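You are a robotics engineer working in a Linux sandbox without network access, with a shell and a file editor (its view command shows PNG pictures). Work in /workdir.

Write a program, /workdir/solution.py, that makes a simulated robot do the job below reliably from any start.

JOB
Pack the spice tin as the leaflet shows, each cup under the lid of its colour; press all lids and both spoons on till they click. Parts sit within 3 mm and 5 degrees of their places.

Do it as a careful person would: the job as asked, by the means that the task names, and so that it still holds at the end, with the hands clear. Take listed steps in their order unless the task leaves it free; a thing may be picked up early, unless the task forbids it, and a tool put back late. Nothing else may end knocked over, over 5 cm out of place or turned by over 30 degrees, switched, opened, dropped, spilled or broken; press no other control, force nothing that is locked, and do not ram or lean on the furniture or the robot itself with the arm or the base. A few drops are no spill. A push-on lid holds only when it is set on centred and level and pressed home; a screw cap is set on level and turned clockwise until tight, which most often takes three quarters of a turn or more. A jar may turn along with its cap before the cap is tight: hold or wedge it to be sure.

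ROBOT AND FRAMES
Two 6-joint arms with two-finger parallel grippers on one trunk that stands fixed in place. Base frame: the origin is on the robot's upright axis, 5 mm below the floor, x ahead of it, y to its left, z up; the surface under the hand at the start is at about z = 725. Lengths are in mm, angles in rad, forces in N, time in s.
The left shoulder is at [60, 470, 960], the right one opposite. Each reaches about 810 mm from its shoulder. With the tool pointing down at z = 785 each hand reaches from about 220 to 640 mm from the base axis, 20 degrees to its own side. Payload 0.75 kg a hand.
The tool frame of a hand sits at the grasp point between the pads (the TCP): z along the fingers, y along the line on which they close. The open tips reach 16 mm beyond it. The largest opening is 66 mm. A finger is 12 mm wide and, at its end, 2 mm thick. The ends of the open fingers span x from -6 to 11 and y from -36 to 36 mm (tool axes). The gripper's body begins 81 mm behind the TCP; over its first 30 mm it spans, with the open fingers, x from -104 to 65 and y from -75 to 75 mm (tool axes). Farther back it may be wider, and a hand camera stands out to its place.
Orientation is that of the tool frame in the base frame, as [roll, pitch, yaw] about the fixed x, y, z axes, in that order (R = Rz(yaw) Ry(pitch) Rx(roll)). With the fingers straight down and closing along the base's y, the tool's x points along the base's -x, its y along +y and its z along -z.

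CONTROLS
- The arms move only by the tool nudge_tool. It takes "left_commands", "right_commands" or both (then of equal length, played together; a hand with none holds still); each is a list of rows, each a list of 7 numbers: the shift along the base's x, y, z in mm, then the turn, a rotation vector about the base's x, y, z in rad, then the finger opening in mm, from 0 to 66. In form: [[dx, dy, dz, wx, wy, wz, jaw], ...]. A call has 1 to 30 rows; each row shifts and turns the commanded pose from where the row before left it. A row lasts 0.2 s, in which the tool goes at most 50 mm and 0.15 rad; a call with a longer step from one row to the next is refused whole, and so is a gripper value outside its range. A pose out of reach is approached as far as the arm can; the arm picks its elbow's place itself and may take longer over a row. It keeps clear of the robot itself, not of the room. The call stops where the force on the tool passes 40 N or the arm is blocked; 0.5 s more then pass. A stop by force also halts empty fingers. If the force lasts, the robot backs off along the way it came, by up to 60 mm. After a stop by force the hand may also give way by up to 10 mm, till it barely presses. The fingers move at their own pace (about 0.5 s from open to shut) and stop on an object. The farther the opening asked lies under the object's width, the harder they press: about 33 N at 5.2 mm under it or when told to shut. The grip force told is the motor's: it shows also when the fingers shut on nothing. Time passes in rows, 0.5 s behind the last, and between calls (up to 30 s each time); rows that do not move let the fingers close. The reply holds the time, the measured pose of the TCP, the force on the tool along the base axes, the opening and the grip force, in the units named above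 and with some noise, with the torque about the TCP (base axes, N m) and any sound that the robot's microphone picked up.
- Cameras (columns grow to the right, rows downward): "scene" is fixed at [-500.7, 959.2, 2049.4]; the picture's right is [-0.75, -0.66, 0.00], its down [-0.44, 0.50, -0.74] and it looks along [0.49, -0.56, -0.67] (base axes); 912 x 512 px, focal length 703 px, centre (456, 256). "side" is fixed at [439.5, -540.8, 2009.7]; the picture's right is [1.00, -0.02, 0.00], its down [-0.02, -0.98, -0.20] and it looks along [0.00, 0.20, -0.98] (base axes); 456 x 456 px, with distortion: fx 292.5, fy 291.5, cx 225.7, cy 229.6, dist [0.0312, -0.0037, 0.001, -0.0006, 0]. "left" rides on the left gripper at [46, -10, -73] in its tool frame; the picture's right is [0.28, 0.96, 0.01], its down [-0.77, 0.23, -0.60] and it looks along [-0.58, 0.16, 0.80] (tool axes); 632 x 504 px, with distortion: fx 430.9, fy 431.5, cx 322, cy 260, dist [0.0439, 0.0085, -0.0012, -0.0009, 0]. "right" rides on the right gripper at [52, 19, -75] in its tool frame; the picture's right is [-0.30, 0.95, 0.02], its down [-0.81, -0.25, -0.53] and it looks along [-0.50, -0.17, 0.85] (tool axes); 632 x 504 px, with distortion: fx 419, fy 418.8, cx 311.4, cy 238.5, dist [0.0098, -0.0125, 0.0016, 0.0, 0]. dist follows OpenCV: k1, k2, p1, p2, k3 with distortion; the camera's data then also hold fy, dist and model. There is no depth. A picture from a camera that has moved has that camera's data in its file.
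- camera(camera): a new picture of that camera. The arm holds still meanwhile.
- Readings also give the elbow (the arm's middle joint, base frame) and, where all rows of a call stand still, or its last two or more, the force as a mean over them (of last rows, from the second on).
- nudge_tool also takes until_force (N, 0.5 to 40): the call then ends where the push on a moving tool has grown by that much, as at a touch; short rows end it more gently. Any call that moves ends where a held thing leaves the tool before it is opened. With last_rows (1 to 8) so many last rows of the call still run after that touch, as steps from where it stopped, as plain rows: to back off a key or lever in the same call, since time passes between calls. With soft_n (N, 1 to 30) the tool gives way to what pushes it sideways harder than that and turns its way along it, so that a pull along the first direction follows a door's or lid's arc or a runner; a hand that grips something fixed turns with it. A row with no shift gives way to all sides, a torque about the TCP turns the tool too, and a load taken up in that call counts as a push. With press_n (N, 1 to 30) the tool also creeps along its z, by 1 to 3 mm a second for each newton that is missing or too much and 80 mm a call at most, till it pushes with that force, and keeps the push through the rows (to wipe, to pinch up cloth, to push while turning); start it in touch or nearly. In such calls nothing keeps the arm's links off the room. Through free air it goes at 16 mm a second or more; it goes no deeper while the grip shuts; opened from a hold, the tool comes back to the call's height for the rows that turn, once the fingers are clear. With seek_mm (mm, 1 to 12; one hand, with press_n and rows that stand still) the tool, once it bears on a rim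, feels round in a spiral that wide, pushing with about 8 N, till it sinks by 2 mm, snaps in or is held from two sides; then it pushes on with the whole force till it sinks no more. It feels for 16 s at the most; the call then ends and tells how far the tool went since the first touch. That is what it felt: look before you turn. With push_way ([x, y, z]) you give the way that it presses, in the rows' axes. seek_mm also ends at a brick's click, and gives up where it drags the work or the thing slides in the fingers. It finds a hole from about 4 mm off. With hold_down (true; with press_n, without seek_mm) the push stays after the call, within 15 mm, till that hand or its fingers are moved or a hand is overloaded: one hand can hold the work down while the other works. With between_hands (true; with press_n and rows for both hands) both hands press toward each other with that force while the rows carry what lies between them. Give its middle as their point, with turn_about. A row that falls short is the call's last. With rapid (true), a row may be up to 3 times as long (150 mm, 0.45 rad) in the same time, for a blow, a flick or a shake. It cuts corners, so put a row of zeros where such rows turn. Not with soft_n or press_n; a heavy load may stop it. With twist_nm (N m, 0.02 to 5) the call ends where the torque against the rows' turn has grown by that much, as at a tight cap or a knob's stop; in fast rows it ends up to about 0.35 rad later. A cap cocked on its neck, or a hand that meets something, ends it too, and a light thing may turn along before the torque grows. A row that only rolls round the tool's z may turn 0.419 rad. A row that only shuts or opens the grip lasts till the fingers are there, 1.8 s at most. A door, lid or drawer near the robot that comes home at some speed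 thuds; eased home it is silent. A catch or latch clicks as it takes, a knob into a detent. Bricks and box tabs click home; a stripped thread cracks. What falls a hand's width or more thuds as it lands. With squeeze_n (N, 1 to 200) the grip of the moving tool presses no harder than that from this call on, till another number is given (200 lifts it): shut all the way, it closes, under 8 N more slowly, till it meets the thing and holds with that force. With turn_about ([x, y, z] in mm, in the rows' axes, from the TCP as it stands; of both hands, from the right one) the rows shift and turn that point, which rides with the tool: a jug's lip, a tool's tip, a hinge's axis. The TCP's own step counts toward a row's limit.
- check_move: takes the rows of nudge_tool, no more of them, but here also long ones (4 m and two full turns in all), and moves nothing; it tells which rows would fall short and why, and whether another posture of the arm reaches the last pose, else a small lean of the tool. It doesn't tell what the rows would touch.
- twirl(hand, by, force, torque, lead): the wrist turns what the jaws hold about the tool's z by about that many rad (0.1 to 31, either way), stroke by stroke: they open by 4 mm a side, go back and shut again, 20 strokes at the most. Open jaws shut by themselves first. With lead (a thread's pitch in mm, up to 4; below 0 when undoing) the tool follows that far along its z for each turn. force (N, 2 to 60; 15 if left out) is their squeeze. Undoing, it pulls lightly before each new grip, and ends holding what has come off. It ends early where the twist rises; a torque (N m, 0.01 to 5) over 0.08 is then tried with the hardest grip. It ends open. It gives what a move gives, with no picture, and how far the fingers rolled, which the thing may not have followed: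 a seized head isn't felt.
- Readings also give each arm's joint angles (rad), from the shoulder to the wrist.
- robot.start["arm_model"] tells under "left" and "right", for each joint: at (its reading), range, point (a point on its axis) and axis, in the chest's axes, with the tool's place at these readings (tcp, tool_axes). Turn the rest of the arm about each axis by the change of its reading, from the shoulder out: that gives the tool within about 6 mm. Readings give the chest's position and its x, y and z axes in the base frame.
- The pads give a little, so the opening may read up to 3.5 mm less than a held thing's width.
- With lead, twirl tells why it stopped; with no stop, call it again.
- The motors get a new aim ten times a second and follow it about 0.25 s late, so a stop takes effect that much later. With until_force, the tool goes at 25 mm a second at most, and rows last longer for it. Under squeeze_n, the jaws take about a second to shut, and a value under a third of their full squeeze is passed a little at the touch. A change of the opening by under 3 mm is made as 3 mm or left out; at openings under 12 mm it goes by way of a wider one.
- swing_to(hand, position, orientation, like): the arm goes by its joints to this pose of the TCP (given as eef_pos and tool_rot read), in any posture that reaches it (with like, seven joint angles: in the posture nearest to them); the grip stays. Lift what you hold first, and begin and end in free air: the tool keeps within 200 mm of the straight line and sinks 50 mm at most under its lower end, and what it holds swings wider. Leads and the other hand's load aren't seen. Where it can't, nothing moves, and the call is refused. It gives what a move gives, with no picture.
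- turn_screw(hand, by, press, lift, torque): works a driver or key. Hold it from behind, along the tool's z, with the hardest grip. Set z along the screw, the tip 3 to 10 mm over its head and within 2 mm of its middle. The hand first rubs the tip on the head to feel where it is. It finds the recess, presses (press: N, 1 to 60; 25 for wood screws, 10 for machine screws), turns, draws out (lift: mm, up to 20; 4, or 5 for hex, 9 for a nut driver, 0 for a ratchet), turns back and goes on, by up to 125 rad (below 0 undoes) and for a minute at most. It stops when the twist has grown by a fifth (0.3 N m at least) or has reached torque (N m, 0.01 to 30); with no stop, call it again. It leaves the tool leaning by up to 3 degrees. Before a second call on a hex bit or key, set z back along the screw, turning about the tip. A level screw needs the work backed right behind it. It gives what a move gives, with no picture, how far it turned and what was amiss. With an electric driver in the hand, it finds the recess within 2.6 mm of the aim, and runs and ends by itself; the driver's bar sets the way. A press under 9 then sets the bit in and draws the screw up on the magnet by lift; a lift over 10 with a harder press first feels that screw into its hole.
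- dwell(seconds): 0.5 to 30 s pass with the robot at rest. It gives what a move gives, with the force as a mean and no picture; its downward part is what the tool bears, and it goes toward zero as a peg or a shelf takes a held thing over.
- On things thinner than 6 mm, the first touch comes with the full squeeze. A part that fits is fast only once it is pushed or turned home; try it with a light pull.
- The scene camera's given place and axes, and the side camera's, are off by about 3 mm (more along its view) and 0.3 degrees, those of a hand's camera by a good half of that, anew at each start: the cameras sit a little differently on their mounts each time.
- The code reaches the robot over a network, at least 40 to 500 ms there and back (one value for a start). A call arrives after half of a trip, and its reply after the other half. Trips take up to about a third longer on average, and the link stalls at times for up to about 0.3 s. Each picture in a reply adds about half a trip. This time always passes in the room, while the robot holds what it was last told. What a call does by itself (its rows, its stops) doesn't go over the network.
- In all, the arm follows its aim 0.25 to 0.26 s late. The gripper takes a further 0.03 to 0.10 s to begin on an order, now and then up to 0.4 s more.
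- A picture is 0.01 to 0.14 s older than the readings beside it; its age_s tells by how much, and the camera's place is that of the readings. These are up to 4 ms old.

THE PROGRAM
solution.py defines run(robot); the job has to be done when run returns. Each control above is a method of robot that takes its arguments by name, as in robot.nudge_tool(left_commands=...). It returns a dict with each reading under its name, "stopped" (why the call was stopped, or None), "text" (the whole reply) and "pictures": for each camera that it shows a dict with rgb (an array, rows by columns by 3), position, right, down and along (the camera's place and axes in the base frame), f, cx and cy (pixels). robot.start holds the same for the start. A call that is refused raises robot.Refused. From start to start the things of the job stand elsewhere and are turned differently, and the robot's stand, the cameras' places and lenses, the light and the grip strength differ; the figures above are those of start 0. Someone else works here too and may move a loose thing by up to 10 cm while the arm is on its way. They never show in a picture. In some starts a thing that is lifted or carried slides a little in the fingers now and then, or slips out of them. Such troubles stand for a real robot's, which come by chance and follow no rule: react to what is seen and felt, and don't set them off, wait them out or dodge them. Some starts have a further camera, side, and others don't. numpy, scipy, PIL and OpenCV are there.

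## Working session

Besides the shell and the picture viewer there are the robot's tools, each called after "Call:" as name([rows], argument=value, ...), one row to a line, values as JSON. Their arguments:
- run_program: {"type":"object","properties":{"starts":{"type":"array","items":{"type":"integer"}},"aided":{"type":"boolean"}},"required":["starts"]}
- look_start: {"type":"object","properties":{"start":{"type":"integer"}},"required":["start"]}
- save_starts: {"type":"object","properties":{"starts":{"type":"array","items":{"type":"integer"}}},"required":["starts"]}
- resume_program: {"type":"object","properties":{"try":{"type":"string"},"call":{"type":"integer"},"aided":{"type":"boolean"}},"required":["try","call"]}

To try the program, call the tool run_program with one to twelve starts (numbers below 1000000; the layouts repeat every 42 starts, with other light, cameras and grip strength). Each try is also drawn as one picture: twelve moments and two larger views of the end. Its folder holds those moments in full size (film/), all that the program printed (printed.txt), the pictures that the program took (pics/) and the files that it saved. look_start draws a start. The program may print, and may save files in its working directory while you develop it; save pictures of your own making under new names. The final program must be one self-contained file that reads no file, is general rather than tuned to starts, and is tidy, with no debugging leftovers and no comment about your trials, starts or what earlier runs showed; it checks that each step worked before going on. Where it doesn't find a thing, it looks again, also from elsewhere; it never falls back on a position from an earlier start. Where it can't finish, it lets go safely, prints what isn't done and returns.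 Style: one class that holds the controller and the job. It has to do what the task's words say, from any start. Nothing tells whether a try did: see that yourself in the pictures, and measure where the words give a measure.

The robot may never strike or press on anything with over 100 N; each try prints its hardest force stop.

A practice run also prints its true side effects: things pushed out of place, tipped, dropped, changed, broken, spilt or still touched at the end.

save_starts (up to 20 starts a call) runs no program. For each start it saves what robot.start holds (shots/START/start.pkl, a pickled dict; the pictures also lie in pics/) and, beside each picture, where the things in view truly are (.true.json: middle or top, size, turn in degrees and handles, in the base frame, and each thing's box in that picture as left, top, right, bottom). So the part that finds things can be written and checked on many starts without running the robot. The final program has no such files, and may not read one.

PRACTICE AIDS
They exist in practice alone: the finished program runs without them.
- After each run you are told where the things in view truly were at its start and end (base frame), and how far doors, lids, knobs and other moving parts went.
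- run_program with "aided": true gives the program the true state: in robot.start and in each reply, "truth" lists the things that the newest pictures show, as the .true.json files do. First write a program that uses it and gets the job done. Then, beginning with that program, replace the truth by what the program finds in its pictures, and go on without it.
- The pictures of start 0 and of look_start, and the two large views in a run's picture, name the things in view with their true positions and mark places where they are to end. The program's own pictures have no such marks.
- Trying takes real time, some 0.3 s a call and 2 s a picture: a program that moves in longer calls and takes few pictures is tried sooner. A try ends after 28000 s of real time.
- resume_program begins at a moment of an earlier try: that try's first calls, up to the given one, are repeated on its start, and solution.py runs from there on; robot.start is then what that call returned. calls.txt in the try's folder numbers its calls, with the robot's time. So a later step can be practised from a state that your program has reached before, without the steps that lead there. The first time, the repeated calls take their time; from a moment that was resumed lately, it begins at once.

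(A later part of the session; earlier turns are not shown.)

```bash
cd /workdir && cat src/g_control.py src/h_see.py
```

```text
class Trouble(Exception):
    """A step did not work out."""


class Packer:
    """Moves the arms, keeps track of the parts and packs the tin."""

    def __init__(self, robot):
        self.robot = robot
        self.arms = self.right, self.left = [arm_of(robot.start, hand) for hand in HANDS]
        self.views, self.parts, self.trays, self.clicks = [], [], [], 0
        self.heading = 0.0  # from the tin's middle to the first cup of the ring
        self.read(robot.start)

    # ------------------------------------------------------------ the controller

    def read(self, reply):
        for arm in self.arms:
            arm.q, arm.width = joints_of(arm, reply), reply[arm.hand + "_gripper_width"]
            arm.p, arm.axes, arm.J = forward(arm, arm.q + arm.errors[:6])
            arm.force = np.array(reply[arm.hand + "_ft_force"])
        self.listen(reply)

    def listen(self, reply):
        self.clicks += any(sound in str(reply.get("heard")) for sound in ("snap", "click"))
        return reply

    def send(self, arm, aims):
        """Leads the commanded pose through the given joint angles."""
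        rows, (p, R, _) = [], forward(arm, arm.aim)
        for aim in aims:
            at, axes, _ = forward(arm, aim)
            step = np.r_[at - p, turn_of(axes @ R.T)]
            parts = 1 + int(max(norm(step[:3]) / 49, norm(step[3:]) / 0.145))
            rows += [(step / parts).tolist() + [float(arm.jaw)]] * parts
            p, R = at, axes
        arm.aim, arm.parked = aims[-1], False
        for first in range(0, len(rows), 30):
            reply = self.robot.nudge_tool(**{arm.hand + "_commands": rows[first:first + 30]})
            self.read(reply)
            if reply["stopped"]:
                arm.aim, arm.sense, arm.doubt = arm.q + lead(arm, arm.q, 0), np.zeros(6), 3.0
                raise Trouble(f"the {arm.hand} arm was stopped: {reply['stopped']}")
            if any("out of reach" in note for note in reply):
                self.synchronise(arm)
                raise Trouble(f"a pose was out of the {arm.hand} arm's reach")

    def follow(self, arm, path, rest=1):
        """Moves along joint angles, leading each joint by what its friction holds it back."""
        aims, q, gain = [], arm.q, arm.doubt / (1 + arm.doubt)
        spare = arm.spare + gain * (arm.aim - q - lead(arm, q, arm.sense) - arm.spare)
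        arm.sense, arm.doubt = BENDS * arm.sense, gain + 0.1 + np.abs(path[-1] - q)[:3].max() / 0.06
        for goal in path:
            arm.sense = np.clip(arm.sense + (goal - q) / PLAY, -1, 1)
            arm.spare = spare * np.exp(-np.abs(goal - arm.q) / (0.05 + 0.2 * BENDS))
            aims.append(goal + lead(arm, goal, arm.sense) + arm.spare)
            q = goal
        self.send(arm, aims + aims[-1:] * rest)

    def move(self, arm, *legs, rest=1):
        """Goes in straight lines through legs of place, axes and millimetres a row."""
        path, q = [], arm.q + arm.errors[:6]
        for place, axes, pace in legs:
            p, R, _ = forward(arm, q)
            goal = inverse(arm, place, axes, q if norm(place - p) + 200 * norm(turn_of(axes @ R.T)) < 120
                           else posture(arm, place, axes))
            count = 1 + int(max(norm(place - p), 300 * np.abs(goal - q)[3:].max()) / pace)
            for share in np.arange(1, count) / count:
                tilt = R @ turn(share * np.cross(axes[2], R[2]))
                path.append(inverse(arm, p + share * (place - p), tilt, q + share * (goal - q), any_heading=True))
            path.append(goal)
            q = goal
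        self.follow(arm, [q - arm.errors[:6] for q in path], rest)
        if norm(arm.p - place) > 30:
            self.synchronise(arm)
            raise Trouble(f"the {arm.hand} arm fell short")

    def set_jaws(self, arm, opening):
        rows = 2 + int(abs(opening - arm.width) / 25)
        arm.jaw = min(opening, OPEN)
        self.send(arm, [arm.aim] * rows)

    def guide(self, arm, point, goal, axes, heights, tolerance):
        """Lets a point that rides with the tool down by stages, lining it up over a goal on the way.

        It stops where something holds it up. Returns where the point has got to, from the goal.
        """
        miss = arm.p + arm.axes @ point - goal
        for height in heights:
            drop = miss[2] - height
            if drop < 0.7:
                continue
            askew, pace = norm(turn_of(axes @ arm.axes.T)) > 0.025 * tolerance, np.clip(drop / 3, 2, 12)
            if askew or norm(miss[:2]) > tolerance or arm.sense[1] < 1:
                R = axes if askew else arm.axes
                self.move(arm, (goal + UP * height - R @ point, R, pace))
            else:
                p, R, _ = forward(arm, arm.aim)
                depths = np.r_[np.arange(pace, drop, pace), drop, drop]
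                self.send(arm, [inverse(arm, p - UP * depth, R, arm.aim) for depth in depths])
            miss = arm.p + arm.axes @ point - goal
            if held_up(arm, miss[2] - height):
                arm.doubt = 0.0
                break
        return miss

    def rise(self, arm, height):
        """Lifts the tool, slowly and straight at first."""
        self.move(arm, (arm.p + UP * min(height, 12), arm.axes, 4),
                  (in_reach(arm, arm.p + UP * height, arm.axes, REACH), arm.axes, 20))

    def travel(self, arm, place, axes):
        """Goes to a pose over the top of the work, with the other arm out of the way."""
        self.park(self.arms[arm is self.right])
        level, pace = (self.table + 90, 32) if arm.load else (HIGH if arm.parked else self.table + 150, 45)
        legs = [(in_reach(arm, p * [1, 1, 0] + UP * level, R), R, pace)
                for p, R in ((arm.p, arm.axes), (place, axes)) if p[2] < level - 10]
        self.move(arm, *legs, (in_reach(arm, place, axes), axes, pace))
        if norm(turn_of(arm.axes @ axes.T)) > 0.025:
            self.synchronise(arm)

    def park(self, arm):
        if not arm.parked:
            heading = 0.45 * arm.side
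            self.move(arm, (in_reach(arm, arm.p * [1, 1, 0] + UP * HIGH, arm.axes), arm.axes, 45),
                      (arm.shoulder * [1, 1, 0] + 300 * way(heading) + UP * HIGH, tool_axes(heading, 0), 45))
            arm.parked = True

    def synchronise(self, arm):
        """Sets the commanded pose, which cannot be read, to a known one, and unwinds a forearm that has rolled over."""
        aim = arm.q + lead(arm, arm.q, arm.sense)
        p, R, _ = forward(arm, aim)
        if abs(aim[3]) > 1.9:
            aim = inverse(arm, p, R, np.r_[aim[:3], wrap(aim[3:] * [1, -1, 1] + [np.pi, 0, np.pi])])
        try:
            self.read(self.robot.swing_to(hand=arm.hand, position=p.tolist(), like=np.insert(aim, 2, 0).tolist(),
                                          orientation=Rotation.from_matrix(R).as_euler("xyz").tolist()))
            arm.aim = aim
        except self.robot.Refused:
            pass

    # ------------------------------------------------------------ seeing

    def look(self, arm):
        view = view_of(self.listen(self.robot.camera(camera=arm.hand))["pictures"][arm.hand], arm)
        hide_fingers(view, 8)
        return view

    def sweep(self, arm, gazes):
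        """Takes a picture for each spot, height, swing and lean."""
        views, arm.jaw = [], OPEN
        for spot, height, swing, lean in gazes:
            self.attempt(self.travel, arm, *gaze(arm, np.r_[spot[:2], self.table], height, swing, lean))
            views.append(self.look(arm))
        return views

    @staticmethod
    def outside(tray, places):
        return (np.abs((places - tray.at) @ tray.axes)[..., :2] - tray.half).max(-1)

    def search(self, views, kind, middle, half, count, rough=False):
        """Things of a kind that stand at about the height of middle, with their edges fitted."""
        found = detect(views, kind, self.size, middle, half, count)
        for thing in found:
            near = nearest_views(views, thing)
            if kind is GLASS:
                thing.axes = (detect(near, GLASS_CLIPS, self.size, thing.at, 3) + [thing])[0].axes
            if kind is CUP:  # the spice's edge looks like the rim's inner one, but has no outer one beside it
                thing.at = (detect(near, CUP.but(mark=CUP.outline), self.size, thing.at, 14) + [thing])[0].at
            slack = [1.5, 1.5, 2.5 if rough else 1, 0, 0, 0.02, 0.012 if rough else 0.002]
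            thing.support, thing.seen = fit(near, thing, slack, tin=self.tin)
            thing.colour, thing.packed = colour_of(near, thing), False
        return [thing for thing in found if thing.support + thing.score > 0.9 and thing.seen > 0.25]

    def find_tin_and_trays(self, side):
        """Looks over the whole table from high up."""
        for arm in self.arms:
            self.views += self.sweep(arm, [((x, -arm.side * y), HIGH, side * swing, lean) for x, y, swing, lean in (
                (400, 470, -0.6, -0.3), (560, 450, 0.5, -0.1), (560, 270, -0.8, 0.0), (380, 280, 0.9, -0.3),
                (370, 80, -0.5, -0.2), (540, 60, 0.4, 0.1), (450, -120, -0.3, 0.15))])
        calibrate(self.arms, self.views)
        tins = [tin for z in range(696, 745, 8) for size in np.arange(0.9, 1.11, 0.025)
                for tin in detect(self.views, TIN, size, np.array([450.0, -70.0, z]), 320)]
        layouts = []
        for tin in sorted(tins, key=lambda tin: -tin.score):
            if tin.score > 0.4 and all(norm((tin.at - layout[0].at)[:2]) > 40 for layout in layouts):
                fit(nearest_views(self.views, tin), tin, [2, 2, 4, 0, 0, 0, 0.02], TIN.mark)
                layouts.append([tin] + detect(self.views, CUP_TRAY, 1.0, tin.at + [0, -250, 0], 200)
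                               + detect(self.views, LID_TRAY, tin.size, tin.at + [0, 330, 0], 220))
        best = max(layouts, key=lambda layout: sum(thing.score for thing in layout), default=[])
        if len(best) < 3:
            raise Trouble("the tin and the trays were not found")
        self.tin, *self.trays = best
        self.table, self.size = self.tin.at[2], self.tin.size

    def find_parts(self, side):
        """Looks at the work from closer by, calibrates the arms on it and names the parts."""
        tin, cups, lids = self.tin.at, self.trays[0].at, self.trays[1].at + 90 * self.trays[1].axes[:, 1]
        for arm, own, other in ((self.left, lids, tin), (self.right, cups, (tin + lids) / 2)):
            self.views += self.sweep(arm, [(spot, self.table + height, side * swing, lean) for spot, height, swing, lean in (
                (other, 230, 0.3, 0.45), (tin, 150, -0.2, 0.5), (tin, 190, 0.8, 0.1), ((tin + own) / 2, 170, -1.1, 0.0),
                ((tin + own) / 2, 200, 1.3, -0.25), (own, 150, 0.0, 0.3), (own, 170, -0.7, -0.25), (own, 200, 0.7, -0.1))])
        points = calibrate(self.arms, self.views)
        fit(nearest_views(self.views, self.tin), self.tin, [3, 3, 3, 0, 0, 0, 0.01], TIN.mark)
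        self.table = self.tin.at[2]
        cups, lids, glass, spoons = [
            self.search(self.views, kind, np.r_[self.trays[kind is not CUP].at[:2], self.table + TRAY_FLOOR], half, count, True)
            for kind, half, count in ((CUP, 260, 9), (LID, 330, 9), (GLASS, 240, 1), (SPOON, 330, 2))]
        if min(len(cups), len(lids)) < 7 or len(glass + spoons) < 3:
            raise Trouble(f"only {len(cups)} cups, {len(lids + glass)} lids and {len(spoons)} spoons were found")
        self.cups, self.lids = sort_by_colour(cups, CUP.colours), sort_by_colour(lids, LID.colours)
        self.glass, self.spoons = glass[0], spoons
        self.parts = self.cups + self.lids + glass + spoons
        self.size = np.median([thing.size for thing in self.cups + self.lids + glass * 7])
        names = [f"{colour} {what}" for what in ("cup", "lid") for colour in COLOURS]
        for thing, name in zip(self.parts + [self.tin], names + ["glass lid", "first spoon", "second spoon", "tin"]):
            thing.name, thing.size, thing.packed, thing.failed_with = name, self.size, thing is self.tin, []
            near = nearest_views(self.views, thing)
            fit(near, thing, [0.7, 0.7, 0.7, 0, 0, 0.005, 0])
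            thing.colour = colour_of(near, thing)
        self.table = self.tin.at[2]
        for tray in self.trays:
            tray.at[2] = self.table
            fit_tray(self.views, tray)
        self.area = work_area(self.views, self.tin.at, self.trays)
        apart = np.min([self.outside(tray, points) for tray in self.trays] + [norm((points - tin)[:, :2]) - 100], 0)
        tall = points[:, 2] > self.table + np.where(apart > 0, 15, 80)
        self.clutter = cKDTree(points[tall & (points[:, 2] < HIGH - 50)])

    def survey(self):
        self.table = 720.0
        for arm in self.arms:
            self.park(arm)
            self.synchronise(arm)
        if not any(self.attempt(self.find_tin_and_trays, side) and self.attempt(self.find_parts, side) for side in (1, -0.6)):
            raise self.trouble

    def nearest_arm(self, place):
        return min(self.arms, key=lambda arm: norm(place - arm.shoulder))

    def is_other(self, views, found, thing):
        """Whether a sighting is of an open cup, or of a part that is known to be there, rather than of a thing."""
        if thing.kind is LID and norm((found.at - self.tin.at)[:2]) < BORE and knob_share(views, found) < 0.55:
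            return True
        return any(norm(other.at - found.at) < 9 for other in self.parts if other is not thing and other.kind is thing.kind)

    def sightings(self, views, thing, middle, half):
        """Whatever has a thing's shape and stands level within half of middle."""
        return [found for found in self.search(views, thing.kind, middle, half, 1 + int(half / 15))
                if not self.is_other(views, found, thing)]

    def tilted_sightings(self, views, thing, middle):
        """Whatever has a thing's shape and colour around middle, though it leans on something."""
        for view in views[-2:]:
            for found in detect([view], thing.kind.but(step=2 * thing.kind.step), self.size, middle, 220, 12):
                found.colour = colour_of([view], found)
                if found.score > 0.2 and self.has_colour(found, thing):
                    found = fit_tilted(nearest_views(views, found, 3), found, view, self.tin)
                    if found.support > 0.7 and found.seen > 1.2 and not self.is_other(views, found, thing):
                        found.support, found.packed = found.support - 0.12, False
                        if any(self.grip_costs(arm, thing, found).costs.min() < HOPELESS for arm in self.arms):
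                            yield found

    def has_colour(self, found, thing):
        """Whether the colour of a sighting is nearer to a thing's than to that of any other cup or lid."""
        rivals = [other for other in self.cups + self.lids if other.kind is thing.kind and not other.packed]
        return contrast(found.colour, thing.colour) <= min([0.3] + [contrast(found.colour, other.colour) for other in rivals])

    def adopt(self, thing, found):
        """Sets a thing on a sighting. The tin takes along what is packed in it."""
        for other in self.parts:
            if thing is self.tin and other.packed:
                other.at = other.at + found.at - thing.at
        flip = thing.kind is GLASS and found.axes[:, 0] @ thing.axes[:, 0] < 0
        thing.at, thing.axes = found.at, found.axes @ turn(UP * np.pi * flip)

    def locate(self, views, thing):
        """Sets a thing where the views show it, close to where it is thought to be. True if it is there."""
        if thing.axes[2, 2] < 0.999:
            trial = thing.but()
            found = [trial] if fit(views, trial, [2, 2, 0.7, 0.04, 0.04, 0.03, 0], tin=self.tin)[0] > 0.6 else []
        else:
            found = self.sightings(views, thing, thing.at, 12)
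        if found:
            self.adopt(thing, found[0])
        return bool(found)

    def find_again(self, views, thing, spot):
        """Sets a thing where the views show it, anywhere around a spot. True if it is there."""
        found = []
        for height in [0] if thing is self.tin else [3, max(self.goals(thing)[0].at[2] + 2 - self.table, 39)]:
            middle = np.r_[spot[:2], self.table + height]
            found += [level for level in self.sightings(views, thing, middle, 220)
                      if (level.score + level.support > 1.05 or norm(level.at - thing.at) < 12)
                      and (thing is self.tin or self.has_colour(level, thing))]
            found += [] if thing is self.tin else self.tilted_sightings(views, thing, middle + 7 * UP)
        if found:
            self.adopt(thing, max(found, key=lambda found: found.support))
        return bool(found)

    def find_ring(self, views):
        """Turns what is packed round the tin's middle to where its edges and its colours show."""
        def turned(thing, angle):
            return thing.but(at=middle + turn(UP * angle) @ (thing.at - middle), axes=turn(UP * angle) @ thing.axes)

        def misfit(angle):
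            return np.mean([contrast(colour_of(views, turned(top, angle)), top.colour) for top in tops]) - score(angle)

        def score(angle):
            columns, rows, _ = (rims[:, :3] @ turn(UP * angle).T * self.size + len(field) // 2).round().astype(int).T
            return -(field[rows, columns] * way(2 * (heading_of(rims[:, 3:]) + angle))).sum(1).mean()

        middle, tops = self.tin.at, self.tops()[1:]
        rims = np.vstack([top.kind.mark[:, :6] + np.r_[(top.at - middle) / self.size, 0, 0, 0] for top in tops])
        field = edge_field(views, middle + UP * rims[:, 2].mean() * self.size, 1.3 * TIN.radius * self.size, 1.0)
        best = min((max(angles, key=score) for angles in np.arange(-50, 550).reshape(6, -1) * np.pi / 300), key=misfit)
        self.heading += best
        for thing in self.parts:
            if thing.packed:
                vars(thing).update(vars(turned(thing, best)))

    def seek(self, thing):
        """Looks for a thing that is not where it was: near by at first, then all over the work."""
        views = []
        for spot in [thing.at, self.tin.at] + [tray.at for tray in self.trays]:
            views += self.sweep(self.nearest_arm(spot), [(spot, self.table + 260, swing, 0.1) for swing in (-0.7, 0.7)])
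            if self.find_again(views, thing, spot):
                break
        else:
            raise Trouble(f"the {thing.name} was not found")
        if thing is self.tin and len(self.tops()) > 1:
            self.find_ring(self.look_at_tin())
        for other in self.parts:
            if not (other.packed or other is thing or norm(other.at - spot) > 170 or self.locate(views, other)):
                self.find_again(views, other, spot)

    def see_load(self, arm):
        """Measures how the load sits in the fingers. Returns the view, with the load masked out, and if it was seen."""
        view, thing = self.look(arm), arm.load
        if not holds(arm):
            raise Trouble(f"the {thing.name} slipped from the fingers")
        (eye, lens), outline = bracket(arm), np.vstack([thing.kind.outline] + [HANDLE_END] * (thing.kind is SPOON))
        trials = [thing.but(at=arm.hold - slide * view.axes[2], axes=arm.hold_axes) for slide in (0, 0, 4, 8)]
        for doubt, trial in enumerate(trials):
            slack = [2.6, 0.8, 3, 0.02, 0.08, 0.015, 0] if doubt else [1.3, 0.7, 1.5, 0.015, 0.04, 0.012, 0]
            support, seen = fit([view.but(C=eye, R=lens)], trial, slack, outline)
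            trial.cost = (0.035 if seen * len(outline) > 30 else 0.1) * np.sqrt(doubt) - support
        best = cheapest(trials)
        if best.cost < -0.5 and arm.grip is thing.kind.grips[0]:
            arm.hold, arm.hold_axes = best.at, best.axes
        if thing.kind is GLASS:  # only its clips tell how it has turned
            held = thing.but(at=view.p + view.axes @ arm.hold, axes=view.axes @ arm.hold_axes)
            support, seen = fit([view], held, [0.3, 0.3, 0.3, 0, 0, 0.04, 0], CLIPS)
            if support > 0.7 and seen > 0.25:
                arm.hold_axes = view.axes.T @ held.axes
        for piece in thing.kind.opaque:
            hide(view, view.p + (arm.hold + thing.size * piece @ arm.hold_axes.T) @ view.axes.T, 4)
        return view, best.cost < -0.5
```

```bash
cd /workdir && cat src/i_plan.py src/j_skills.py
```

```text
    # ------------------------------------------------------------ planning

    def clearance(self, points, ignore):
        """How far each point is from the tin, the trays, the parts, the table and the robot's own stand."""
        def beside(across, above):
            return np.hypot(np.maximum(across, 0), np.maximum(above, 0)) + np.minimum(np.maximum(across, above), 0)

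        z, middle = points[..., 2], points.reshape(-1, 3).mean(0)
        wall = np.abs(norm(points[..., :2] - self.tin.at[:2]) - (BORE + TIN.radius) / 2 * self.size) - 1.6
        gap = np.minimum(beside(wall, z - self.tin.at[2] - TIN.height * self.size), z - self.table + 1)
        gap = np.minimum(gap, beside(points[..., 0] - STAND[0], np.abs(z - STAND[1]) - STAND[2]))
        for tray in self.trays:
            gap = np.minimum(gap, beside(np.abs(self.outside(tray, points) + 4) - 3.5, z - self.table - tray.kind.height))
        for thing in self.parts:
            if thing is not ignore and norm((thing.at - middle)[:2]) < thing.kind.radius + 100:
                for x, y, radius, top in self.size * np.array(thing.kind.solids):
                    at = thing.at + thing.axes @ [x, y, 0]
                    gap = np.minimum(gap, beside(norm(points[..., :2] - at[:2]) - radius, z - at[2] - top))
        return gap

    def pose_costs(self, arm, tips, axes, opening, thing):
        """How awkward it is to have the fingertips at these places on a thing, with these axes."""
        easy_lean, easy_reach = (0.6, EASY_REACH - 10) if thing.kind is GLASS else (0.5, EASY_REACH)
        tips, p = np.broadcast_arrays(tips, tips - axes @ TIP)
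        wrist = p - arm.tool_length * axes[..., 2] - arm.shoulder
        far = np.maximum(norm(wrist), norm(wrist + UP * 35))
        swing = np.abs(wrap(heading_of(axes[..., 1]) - np.pi / 2 - heading_of(wrist)))
        lean = np.arccos(-np.clip(axes[..., 2, 2], -1, 1))
        bend, rise = np.arccos(np.minimum(norm(wrist) / arm.span, 1)), np.arcsin(wrist[..., 2] / norm(wrist))
        pitch = np.arctan2(-axes[..., 2, 2], (axes[..., 2] * way(heading_of(wrist))).sum(-1)) - bend + rise
        cost = (4 * lean ** 2 + 300 * np.maximum(lean - easy_lean, 0) ** 2 + 0.15 * swing ** 2 + 30 * np.maximum(0.35 - pitch, 0)
                + (np.maximum(far - 545, 0) / 22) ** 2 + (np.maximum(far - easy_reach, 0) / 6) ** 2)
        fine = (far < REACH) & (swing < 2.6) & (np.pi / 2 - bend - rise - arm.straight < arm.limits[1, 1] - 0.03)
        if fine.any():
            points = p[fine][:, None] + hand_points(opening) @ axes[fine].transpose(0, 2, 1)
            gap = np.minimum(self.clearance(points, thing).min(1),
                             np.maximum(self.clutter.query(points[:, -45:], distance_upper_bound=50)[0].min(1) / 6, 1))
            # Pressing commands a pose far below the true one, so over the tin the hand may not overhang the stand.
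            over_tin = norm((tips[fine] - self.tin.at)[:, :2]) < BORE
            gap[over_tin] = np.minimum(gap, points[..., 0].min(1) - STAND[0] - 6)[over_tin]
            cost[fine] += 0.35 * np.maximum(4.5 - gap, 0) ** 2 + 20 * np.maximum(-gap, 0)
        return np.where(fine, cost, np.inf)

    def best_pose(self, tips, thing, opening=0.0, penalties=0.0):
        """The arm and the axes with which the fingertips best get to a place on a thing."""
        costs = np.array([self.pose_costs(arm, tips, POSES, opening, thing) + penalties for arm in self.arms])
        arm, pose = np.unravel_index(costs.argmin(), costs.shape)
        return self.arms[arm], POSES[pose]

    def grip_point(self, grip, site, axes):
        """Where the fingertips hold a thing at a site, with their lowest corner at the grip's height."""
        lean = axes[..., 2] @ site.axes * [1, 1, 0]
        point = self.size * np.array([grip.x, 0, grip.height]) + grip.ahead * lean + 5 * norm(lean)[..., None] * UP
        return site.at + point @ site.axes.T

    def grip_costs(self, arm, thing, site):
        """The ways to hold a thing at a site, by heading and lean: their grips, axes and costs."""
        ways = []
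        for grip in thing.kind.grips:
            axes = site.axes @ grip.axes
            tips = self.grip_point(grip, site, axes) + UP * (CUP.height + 3 - grip.height) * (thing.kind is CUP and site.packed)
            costs = self.pose_costs(arm, tips, axes, grip.width * self.size + (3 if site is thing else grip.room), thing)
            if site.packed:
                costs = (costs + 3) * (1 + thing.failed_with.count(arm)) - 3 + (np.inf if ways else 0)
            ways.append(([grip] * len(axes), axes, costs))
        grips, axes, costs = map(np.concatenate, zip(*ways))
        return Record(arm=arm, site=site, grips=grips, axes=axes, costs=costs)

    def opening_for(self, thing, width, tips, axes):
        """The fingertips' place and opening that keep best clear of both a thing and what is around it."""
        def cost(sides):
            hand = hand_points(width + sum(sides)) - TIP + [0, (sides[1] - sides[0]) / 2, 0]
            gap = self.clearance(tips + hand @ axes.T, thing).min()
            return sum(max(6 - room, 0) ** 2 for room in (gap, *sides)) + 100 * (width + sum(sides) > OPEN)

        sides = min(product((1.5, 2.5, 3.5, 4.5, 6), repeat=2), key=cost)
        return tips + (sides[1] - sides[0]) / 2 * axes[:, 1], width + sum(sides)

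    @staticmethod
    def best_carry(thing, taking, leaving):
        """The cheapest way to take a thing and to leave it with the same hold on it."""
        total = taking.costs[:, None] + leaving.costs
        if thing.kind in (GLASS, SPOON):
            total[~np.eye(len(total), dtype=bool)] = np.inf
        take, leave, lean = np.unravel_index(total.argmin(), total.shape)
        return Record(cost=total.min(), arm=taking.arm, site=leaving.site, grip=taking.grips[take],
                      take=taking.axes[take, lean], leave=leaving.axes[leave, lean])

    def overhang(self, places):
        """How far places lie beyond the part of the table that is worked on."""
        return (places[:, :2] @ self.area[:, :2].T + self.area[:, 2]).max(1)

    def free_spots(self, radius, ignore):
        """Level places on the table or a tray with nothing within radius."""
        spots = np.mgrid[200:720:5, -600:600:5, self.table:self.table + 1].reshape(3, -1).T
        rims = np.min([self.outside(tray, spots) for tray in self.trays], 0)
        spots[:, 2] += TRAY_FLOOR * (rims < 0)
        free = self.overhang(spots) < -12 - 0.8 * radius
        free &= np.abs(rims + 6) > radius + 6
        for thing in self.parts + [self.tin]:
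            if thing is not ignore and not (thing.packed and ignore is self.tin):
                for x, y, reach, _ in self.size * np.array(thing.kind.solids):
                    free &= norm((spots - thing.at - thing.axes @ [x, y, 0])[:, :2]) > radius + reach
        return spots[free]

    def resting_spots(self, thing, first, second):
        """A few free spots at which one arm might leave a thing for another."""
        spots = self.free_spots(thing.kind.radius * self.size + 5, thing)
        for favour in (0, 50, -50):
            if len(spots):
                far = np.maximum(norm((spots - first.shoulder)[:, :2]) + favour, norm((spots - second.shoulder)[:, :2]) - favour)
                spot = spots[np.argmin(np.maximum(far, 520) + 0.05 * norm(spots - thing.at))]
                spots = spots[norm(spots - spot) > 20]
                yield spot

    def detours(self, thing, taking, arm):
        """Carries of a thing to resting sites, each with the ways in which an arm can take it on from there."""
        headings = np.arange(24 if thing.kind in (GLASS, SPOON) else 1) * np.pi / 12
        for spot, heading in product(self.resting_spots(thing, taking.arm, arm), headings):
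            site = Record(at=spot, axes=turn(UP * heading), packed=False)
            yield self.best_carry(thing, taking, self.grip_costs(taking.arm, thing, site)), self.grip_costs(arm, thing, site)

    def plans(self, thing, goals):
        """For each goal, the next carry that brings a thing there, straight or by way of a resting site."""
        takings, known = [self.grip_costs(arm, thing, thing) for arm in self.arms], {}
        for goal in goals:
            ends = [self.grip_costs(arm, thing, goal) for arm in self.arms]
            best = cheapest(self.best_carry(thing, *pair) for pair in zip(takings, ends))
            for taking, end in product(takings, ends):
                if taking.costs.min() + DETOUR + end.costs.min() < best.cost:
                    if (taking, end.arm) not in known:
                        known[taking, end.arm] = list(self.detours(thing, taking, end.arm))
                    for carry, onward in known[taking, end.arm]:
                        cost = carry.cost + DETOUR + self.best_carry(thing, onward, end).cost
                        best = cheapest([best, carry.but(cost=cost)])
            yield best

    def place_for_tin(self):
        """Where the tin is handiest for what is left to pack, or where it stands if that is nearly as good."""
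        def strain(distance):
            return (np.maximum(distance - 600, 0) / 30) ** 2 + (np.maximum(distance - 680, 0) / 8) ** 2

        def distances(places):
            return [norm((places - arm.shoulder)[..., :2]) for arm in self.arms]

        spots = self.free_spots(TIN.radius * self.size + 3, self.tin)
        spots = spots[(norm(spots - self.tin.at) < 1.6 * SHIFT) & (spots[:, 2] == self.table)]
        spots, rests = np.vstack([self.tin.at, spots]), self.free_spots(CUP.radius * self.size + 6, self.tin)
        rests = rests[np.argsort(np.max(distances(rests), 0))[:600]]
        covered = norm(spots[:, None] - rests) < (TIN.radius + CUP.radius) * self.size + 10
        relay = DETOUR + np.where(covered, np.inf, strain(np.add(distances(rests), 15)).sum(0)).min(1)
        right, left = distances(spots)
        costs = 2 * np.minimum(strain(left), strain(np.maximum(right, distances(self.glass.at)[0] - 20)))
        if not self.lids[-1].packed:
            costs = np.minimum(costs, costs.min() + REDRAW)
            for own, other, ahead in ((right, left, 50), (right, left, 90), (left, right, 0), (left, right, 50)):
                costs += np.minimum(strain(own + ahead), strain(other + ahead) + relay)
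        costs += (np.maximum(STAND[0] + 160 - spots[:, 0], 0) / 20) ** 2
        costs[0] -= 3 if self.tops() else 1.5
        return spots[np.argmin(costs + 0.03 * norm(spots - self.tin.at))]

    def choose_heading(self):
        """Turns the ring of cups, and the clips with it, to where the arms get at them best."""
        headings, sites = np.arange(24) * np.pi / 12, []
        for self.heading in headings:
            goals = [self.goals(thing)[0] for thing in self.cups[1:] + [self.glass]]
            sites.append(goals + 2 * self.clips(goals[-1]))
        things, parts, self.parts = self.cups[1:] + [self.glass] + self.spoons + self.spoons[::-1], self.parts, self.spoons
        costs = np.array([[min(carry.cost, HOPELESS) for carry in self.plans(*pair)] for pair in zip(things, zip(*sites))])
        totals = costs[:-4].sum(0) + [costs[-4:-2].sum(0), costs[-2:].sum(0)]
        swap, best = np.unravel_index(totals.argmin(), totals.shape)
        self.parts, self.heading, self.spoons = parts, headings[best], self.spoons[::-1] if swap else self.spoons

    # ------------------------------------------------------------ the places in the tin

    def slot(self, index):
        """Where the foot of a cup belongs."""
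        outward = way(self.heading + (index - 1) * np.pi / 3) * (index > 0)
        return self.tin.at + self.size * (UP * TIN_FLOOR + RING * outward)

    def gap_for(self, thing, place):
        """The spot near its place where a cup or a lid best passes its neighbours and the wall."""
        spots, radius = place + np.mgrid[-4:4.1:0.2, -4:4.1:0.2, 0:1].reshape(3, -1).T, thing.kind.radius * self.size
        room = [BORE * self.size - radius - norm((spots - self.tin.at)[:, :2])]
        room += [norm((spots - other.at)[:, :2]) - 2 * radius
                 for other in self.parts if other.packed and other.kind is thing.kind]
        return spots[np.argmin((np.maximum(1.6 - np.array(room), 0) ** 2).sum(0) + 0.2 * norm(spots - place) ** 2)]

    def clips(self, glass):
        """The sites of the two spoons on the glass lid."""
        axes = glass.axes @ turn(UP * np.pi * (glass.axes[:, 1] @ way(self.heading) > 0))
        return [Record(at=glass.at + self.size * axes @ [0, y, SPOON_SEAT], axes=axes, packed=True) for y in (-CLIP, CLIP)]

    def base_of(self, thing):
        """What a part is set on."""
        return self.cups[self.lids.index(thing)] if thing.kind is LID else self.glass if thing.kind is SPOON else self.tin

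    def goals(self, thing):
        """The sites at which a part counts as packed."""
        if thing.kind is SPOON:
            return [self.clips(self.glass)[self.spoons.index(thing)]]
        if thing.kind is GLASS:
            return [Record(at=self.tin.at + UP * GLASS_SEAT * self.size, axes=turn(UP * (self.heading + angle)), packed=True)
                    for angle in (-np.pi / 2, np.pi / 2)]
        place = self.slot(self.cups.index(thing)) if thing.kind is CUP else self.base_of(thing).at + UP * LID_SEAT * self.size
        return [Record(at=self.gap_for(thing, place), axes=np.eye(3), packed=True)]

    def tops(self):
        """What shows of each packed cup: its lid, or else the cup."""
        return [lid if lid.packed else cup for cup, lid in zip(self.cups, self.lids) if cup.packed]

    def see_tin(self, views):
        """Fits the tin with what is packed to close views, as a whole and one by one. Returns the things found."""
        shown = [self.glass] if self.glass.packed else [self.tin] + self.tops()
        outline = np.vstack([np.c_[edges[:, :3] @ thing.axes.T + (thing.at - self.tin.at) / self.size,
                                   edges[:, 3:6] @ thing.axes.T, edges[:, 6]]
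                             for thing in shown for edges in [thing.kind.outline]])
        whole = Record(at=np.r_[self.tin.at[:2], self.table], axes=np.eye(3), size=self.size)
        support, seen = fit(views, whole, [2.5, 2.5, 1, 0, 0, 0, 0], outline, whole)
        trials = {thing: thing.but(at=thing.at + whole.at - self.tin.at) for thing in shown}
        for trial in trials.values():
            trial.support, trial.seen = fit(views, trial, [1.5, 1.5, 0, 0, 0, 0.02, 0], tin=whole)
        found = {thing: trial for thing, trial in trials.items() if trial.support > 0.65 and trial.seen > 0.3}
        if shown[0] not in found and (support < (0.55 if len(found) < 2 else 0.42) or seen * len(outline) < 30):
            return []
        for thing, trial in [(self.tin, whole), *found.items()]:
            self.adopt(thing, trial)
        for cup, lid in zip(self.cups, self.lids):
            if lid.packed:
                cup.at = lid.at - UP * LID_SEAT * self.size
        turns = [wrap(heading_of(cup.at - self.tin.at) - heading_of(self.slot(i) - self.tin.at))
                 for i, cup in enumerate(self.cups) if i and cup.packed]
        self.heading += np.mean(turns or 0)
        return [self.tin] + [thing for thing, trial in trials.items() if trial.support > 0.48 and trial.seen > 0.3]

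    # ------------------------------------------------------------ handling the parts

    def inspect(self, arm, thing, tips, axes):
        """Finds a thing from a short way back along the fingers."""
        place, arm.jaw = tips - axes @ [-5, 0, 60 + thing.kind.radius], OPEN
        self.travel(arm, place, axes)
        self.synchronise(arm)
        views, before = [self.look(arm)], thing.at
        found = thing in self.see_tin(views) if thing.packed else self.locate(views, thing)
        if not found:
            self.seek(self.tin if thing.packed else thing)
        if norm(thing.at - before) > (10 if found else 5):
            raise Trouble(f"the {thing.name} was moved")
        if not found:
            self.travel(arm, place, axes)
        return views

    def reach_for(self, arm, thing, axes, tips, opening):
        """Brings the fingertips straight down to a place on a thing. Returns where they have got to, from there."""
        top, place, arm.jaw = thing.at[2] + thing.kind.height * self.size - tips[2], tips - axes @ TIP, opening
        self.move(arm, (in_reach(arm, place + UP * (top + 30), axes, REACH), axes, 20), (place + UP * (top + 11), axes, 8))
        for heights in ((top + 6, top + 2, 3, 0), [0]):
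            miss = self.guide(arm, TIP, tips, axes, heights, 1.0)
            if miss[2] < 2 and norm(miss[:2]) < 3:
                return miss
            if held_up(arm, miss[2]):
                break
        self.rise(arm, 40)
        raise Trouble(f"the fingers did not get down to the {thing.name}")

    def drag_tin(self, goal):
        """Hooks the shut fingers inside the tin's rim and draws it along."""
        tin, onward = self.tin, way(heading_of(goal - self.tin.at))
        hook = self.size * (66 * onward + 48 * UP)
        arm, axes = self.best_pose(tin.at + hook, tin)
        self.inspect(arm, tin, tin.at + hook * UP, axes)
        self.reach_for(arm, tin, axes, tin.at + hook, 0)
        shift = (goal - tin.at) * [1, 1, 0]
        self.move(arm, (arm.p + shift + 9 * onward, axes, 4))
        self.adopt(tin, Record(at=tin.at + shift, axes=tin.axes))
        self.move(arm, (arm.p - 5 * onward + UP * 3, axes, 3), (arm.p + UP * 40, axes, 10))
        self.seek(tin)

    def grasp(self, thing, carry):
        arm, grip, axes, expected = carry.arm, carry.grip, carry.take, thing.axes
        self.inspect(arm, thing, self.grip_point(grip, thing, axes) + axes @ [20, 0, -15] * (thing.kind is SPOON), axes)
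        change = turn_of(thing.axes @ expected.T) if thing.kind in (GLASS, SPOON) else np.cross(expected[:, 2], thing.axes[:, 2])
        if norm(change) > 0.15:
            raise Trouble(f"the {thing.name} has turned")
        axes, width = turn(change) @ axes, grip.width * self.size
        self.reach_for(arm, thing, axes, *self.opening_for(thing, width, self.grip_point(grip, thing, axes), axes))
        self.set_jaws(arm, max(width - 9, 0))
        arm.load, arm.grip = thing, grip
        arm.hold, arm.hold_axes = arm.axes.T @ (thing.at - arm.p) * [1, 0, 1], axes.T @ thing.axes
        if not holds(arm) or abs(arm.width - width) > 5:
            self.release(arm, thing)
            raise Trouble(f"the fingers missed the {thing.name}")

    @staticmethod
    def hold_pose(arm, site, axes):
        """The tool's axes, near the given ones, at which its load stands as at the site, or nearly so if that is far out."""
        level = site.axes @ arm.hold_axes.T
        if arm.load.kind in (CUP, LID):
            level = turn(UP * (heading_of(axes[:, 1]) - heading_of(level[:, 1]))) @ level
        for lift in np.linspace(0, 1.6 if site.packed else 4.5, 10):
            axes = turn(-lift / arm.load.kind.radius * way(bearing(arm, site.at) + np.pi / 2)) @ level
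            if stretch(arm, site.at - axes @ arm.hold, axes) < EASY_REACH - 4:
                break
        return axes

    def vantage(self, arm, view, site, place, axes):
        """The tool place near the given one from which a site shows best past the load in the view."""
        base = self.base_of(arm.load)
        edge = base.at + base.size * base.kind.outline[:, :3] @ base.axes.T
        edge = edge[norm((edge - site.at)[:, :2]) < (55 if base is self.glass else np.inf)]
        places = place + np.mgrid[-130:131:10, -130:131:10, 0:1].reshape(3, -1).T
        seen = sample(view, project(view, (edge - places[:, None]) @ axes @ view.axes.T + view.p))[1].mean(1)
        costs = self.pose_costs(arm, places + axes @ TIP, np.tile(axes, (len(places), 1, 1)), arm.width, arm.load)
        costs = np.minimum(costs, 500) + 0.3 * np.maximum(self.overhang(places + axes @ arm.hold) + 20, 0)
        costs += 10 * (norm(places - arm.p) < 30)
        return places[np.argmax(np.minimum(seen, 0.85) - 0.002 * norm(places - place) - costs / 20)]

    def bring(self, carry):
        """Carries the load over its site. Returns the site as a close look shows it, and the tool's axes for it."""
        arm, site, thing = carry.arm, carry.site, carry.arm.load
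        height = max(self.tin.at[2] + TIN.height * self.size + (50 if thing.kind is SPOON else 22), site.at[2] + 45)
        self.rise(arm, height - load_place(arm)[2])
        place = np.r_[site.at[:2], height] - carry.leave @ arm.hold
        if site.packed:
            place = self.vantage(arm, self.see_load(arm)[0], site, place, carry.leave)
        self.travel(arm, place, carry.leave)
        view, seen = self.see_load(arm)
        if site.packed:
            if not seen and len(thing.failed_with) < 2:
                raise Trouble(f"the {thing.name} sits askew in the fingers")
            if not self.see_tin([view]):
                raise Trouble("the tin is not where it was")
            site = min(self.goals(thing), key=lambda goal: norm(goal.at - site.at) + np.abs(goal.axes - site.axes).sum())
        axes = self.hold_pose(arm, site, carry.leave)
        if stretch(arm, site.at - axes @ arm.hold, axes) > REACH + 3:
            raise Trouble(f"the {thing.name} cannot be set down as it is held")
        inward = (self.tin.at - site.at) * [0.06, 0.06, 0] * (site.packed and thing.kind is not SPOON)
        self.move(arm, (in_reach(arm, np.r_[site.at[:2], height - 8] + inward - axes @ arm.hold, axes, REACH), axes, 15))
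        self.guide(arm, arm.hold, site.at + inward * 0.7, axes, [thing.kind.entry * self.size * site.packed + 12], 1.0)
        return site, axes

    def line_up(self, arm, site, axes):
        """Lets the load down till it is just over its site and in line with it. Returns how far it has yet to sink."""
        entry = arm.load.kind.entry * self.size
        for tolerance in (0.8, 1.0, 1.3, 2.0):
            miss = self.guide(arm, arm.hold, site.at + UP * entry, axes, (9, 6.5, 4, 2), 0.5)
            if norm(miss[:2]) < tolerance and miss[2] < 4:
                return entry
            self.move(arm, (arm.p + UP * 16, axes, 5), (arm.p + UP * 10, axes, 3))
        raise Trouble(f"the {arm.load.name} could not be lined up")

    def sink_cup(self, arm, site, axes):
        """Lowers a cup to the tin's floor or, between others, till the fingertips are just over their rims."""
        cup, entry = arm.load, self.line_up(arm, site, axes)
        before = arm.hold_axes[:, 2]
        if (self.guide(arm, arm.hold, site.at, axes, [entry - 8], 2.0)[2] > entry - 4
                or not self.see_load(arm)[1] or norm(arm.hold_axes[:, 2] - before) > 0.1):
            raise Trouble(f"the {cup.name} caught on its neighbours")
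        tips = ((finger_corners(arm.width) - arm.hold) @ axes[2]).min()
        least = (entry + 1 - tips) * (len(self.tops()) > 1)
        self.guide(arm, arm.hold, self.slot(self.cups.index(cup)), axes, least + np.array([9, 6, 3, 0]), 0.6)

    def press(self, arm, point, goal, clicks):
        """Bears down harder and harder, keeping a point that rides with the tool over the goal, till there is a click."""
        slack, arm.doubt = arm.aim - arm.q, 0.0
        for _ in range(18):
            if self.clicks > clicks or arm.force[2] > 32:
                break
            lever = arm.axes @ point
            J = arm.J[:3] + np.cross(arm.J[3:].T, lever).T
            step = 0.7 * np.linalg.pinv(J[:2] * STEERS) @ excess((goal - arm.p - lever)[:2], 0.3) - 3 * J[2] / STIFFNESS
            step[2] -= 100 * excess(arm.force[:2], 10) @ way(bearing(arm, arm.p))[:2] / STIFFNESS[2]
            self.send(arm, [arm.aim + step] * 2)
        self.send(arm, [arm.q + slack] * 2)

    def settle(self, arm):
        """Lifts a cup that is held by its lid just off the floor and eases it to its slot."""
        slot, axes, floor = self.slot(self.lids.index(arm.load)), arm.axes, arm.p[2]
        for _ in range(5):
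            self.move(arm, (np.r_[(slot - axes @ arm.hold)[:2], floor + 2.5], axes, 2))
            if arm.p[2] > floor + 1.3 and norm((load_place(arm) - slot)[:2]) < 1.2:
                break

    def release(self, arm, site):
        thing, arm.load = arm.load, None
        thing.at, thing.axes, thing.packed = np.r_[load_place(arm)[:2], site.at[2]], site.axes, site.packed
        self.set_jaws(arm, arm.grip.width * self.size + arm.grip.room)
        self.rise(arm, 40)

    def push_in(self, spoon, clicks):
        """Presses with shut fingertips on the middle of a spoon that lies loose in its clip."""
        top = UP * (SPOON.height * self.size + 2)
        arm, axes = self.best_pose(spoon.at + top, spoon)
        self.see_tin(self.inspect(arm, spoon, spoon.at + top, axes))
        clip = self.goals(spoon)[0]
        if norm((spoon.at - clip.at)[:2]) > 2.2:
            raise Trouble(f"the {spoon.name} lies off its place")
        lowest_edge = axes[:, 0] * np.clip(-50 * axes[2, 0], -5, 5)
        self.reach_for(arm, spoon, axes, clip.at + top - lowest_edge, 0)
        self.attempt(self.press, arm, TIP, clip.at - lowest_edge, clicks)
        self.rise(arm, 40)

    def click_home(self, arm, site, axes, leeway):
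        """Sets a lid or a spoon on its site and presses it till it clicks."""
        thing, clicks = arm.load, self.clicks
        entry = self.line_up(arm, site, axes)
        if self.guide(arm, arm.hold, site.at, axes, [1.0], 2.0)[2] > entry + leeway:
            raise Trouble(f"the {thing.name} caught on an edge")
        if thing.kind is SPOON:
            self.release(arm, site.but(packed=False))
            if self.clicks == clicks:
                self.attempt(self.push_in, thing, clicks)
        else:
            self.attempt(self.press, arm, arm.hold, site.at, clicks)
        if self.clicks == clicks:
            raise Trouble(f"the {thing.name} did not click")
        thing.packed = True

    def put(self, carry, leeway=0.0):
        arm, thing = carry.arm, carry.arm.load
        site, axes = self.bring(carry)
        if not site.packed:
            if self.guide(arm, arm.hold, site.at, axes, (4, -1), 3.0)[2] > 7:
                raise Trouble(f"something is in the way of the {thing.name}")
        elif thing.kind is CUP:
            self.sink_cup(arm, site, axes)
        else:
            self.click_home(arm, site, axes, leeway)
            if thing.kind is LID:
                self.attempt(self.settle, arm)
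        if arm.load:
            self.release(arm, site)
```

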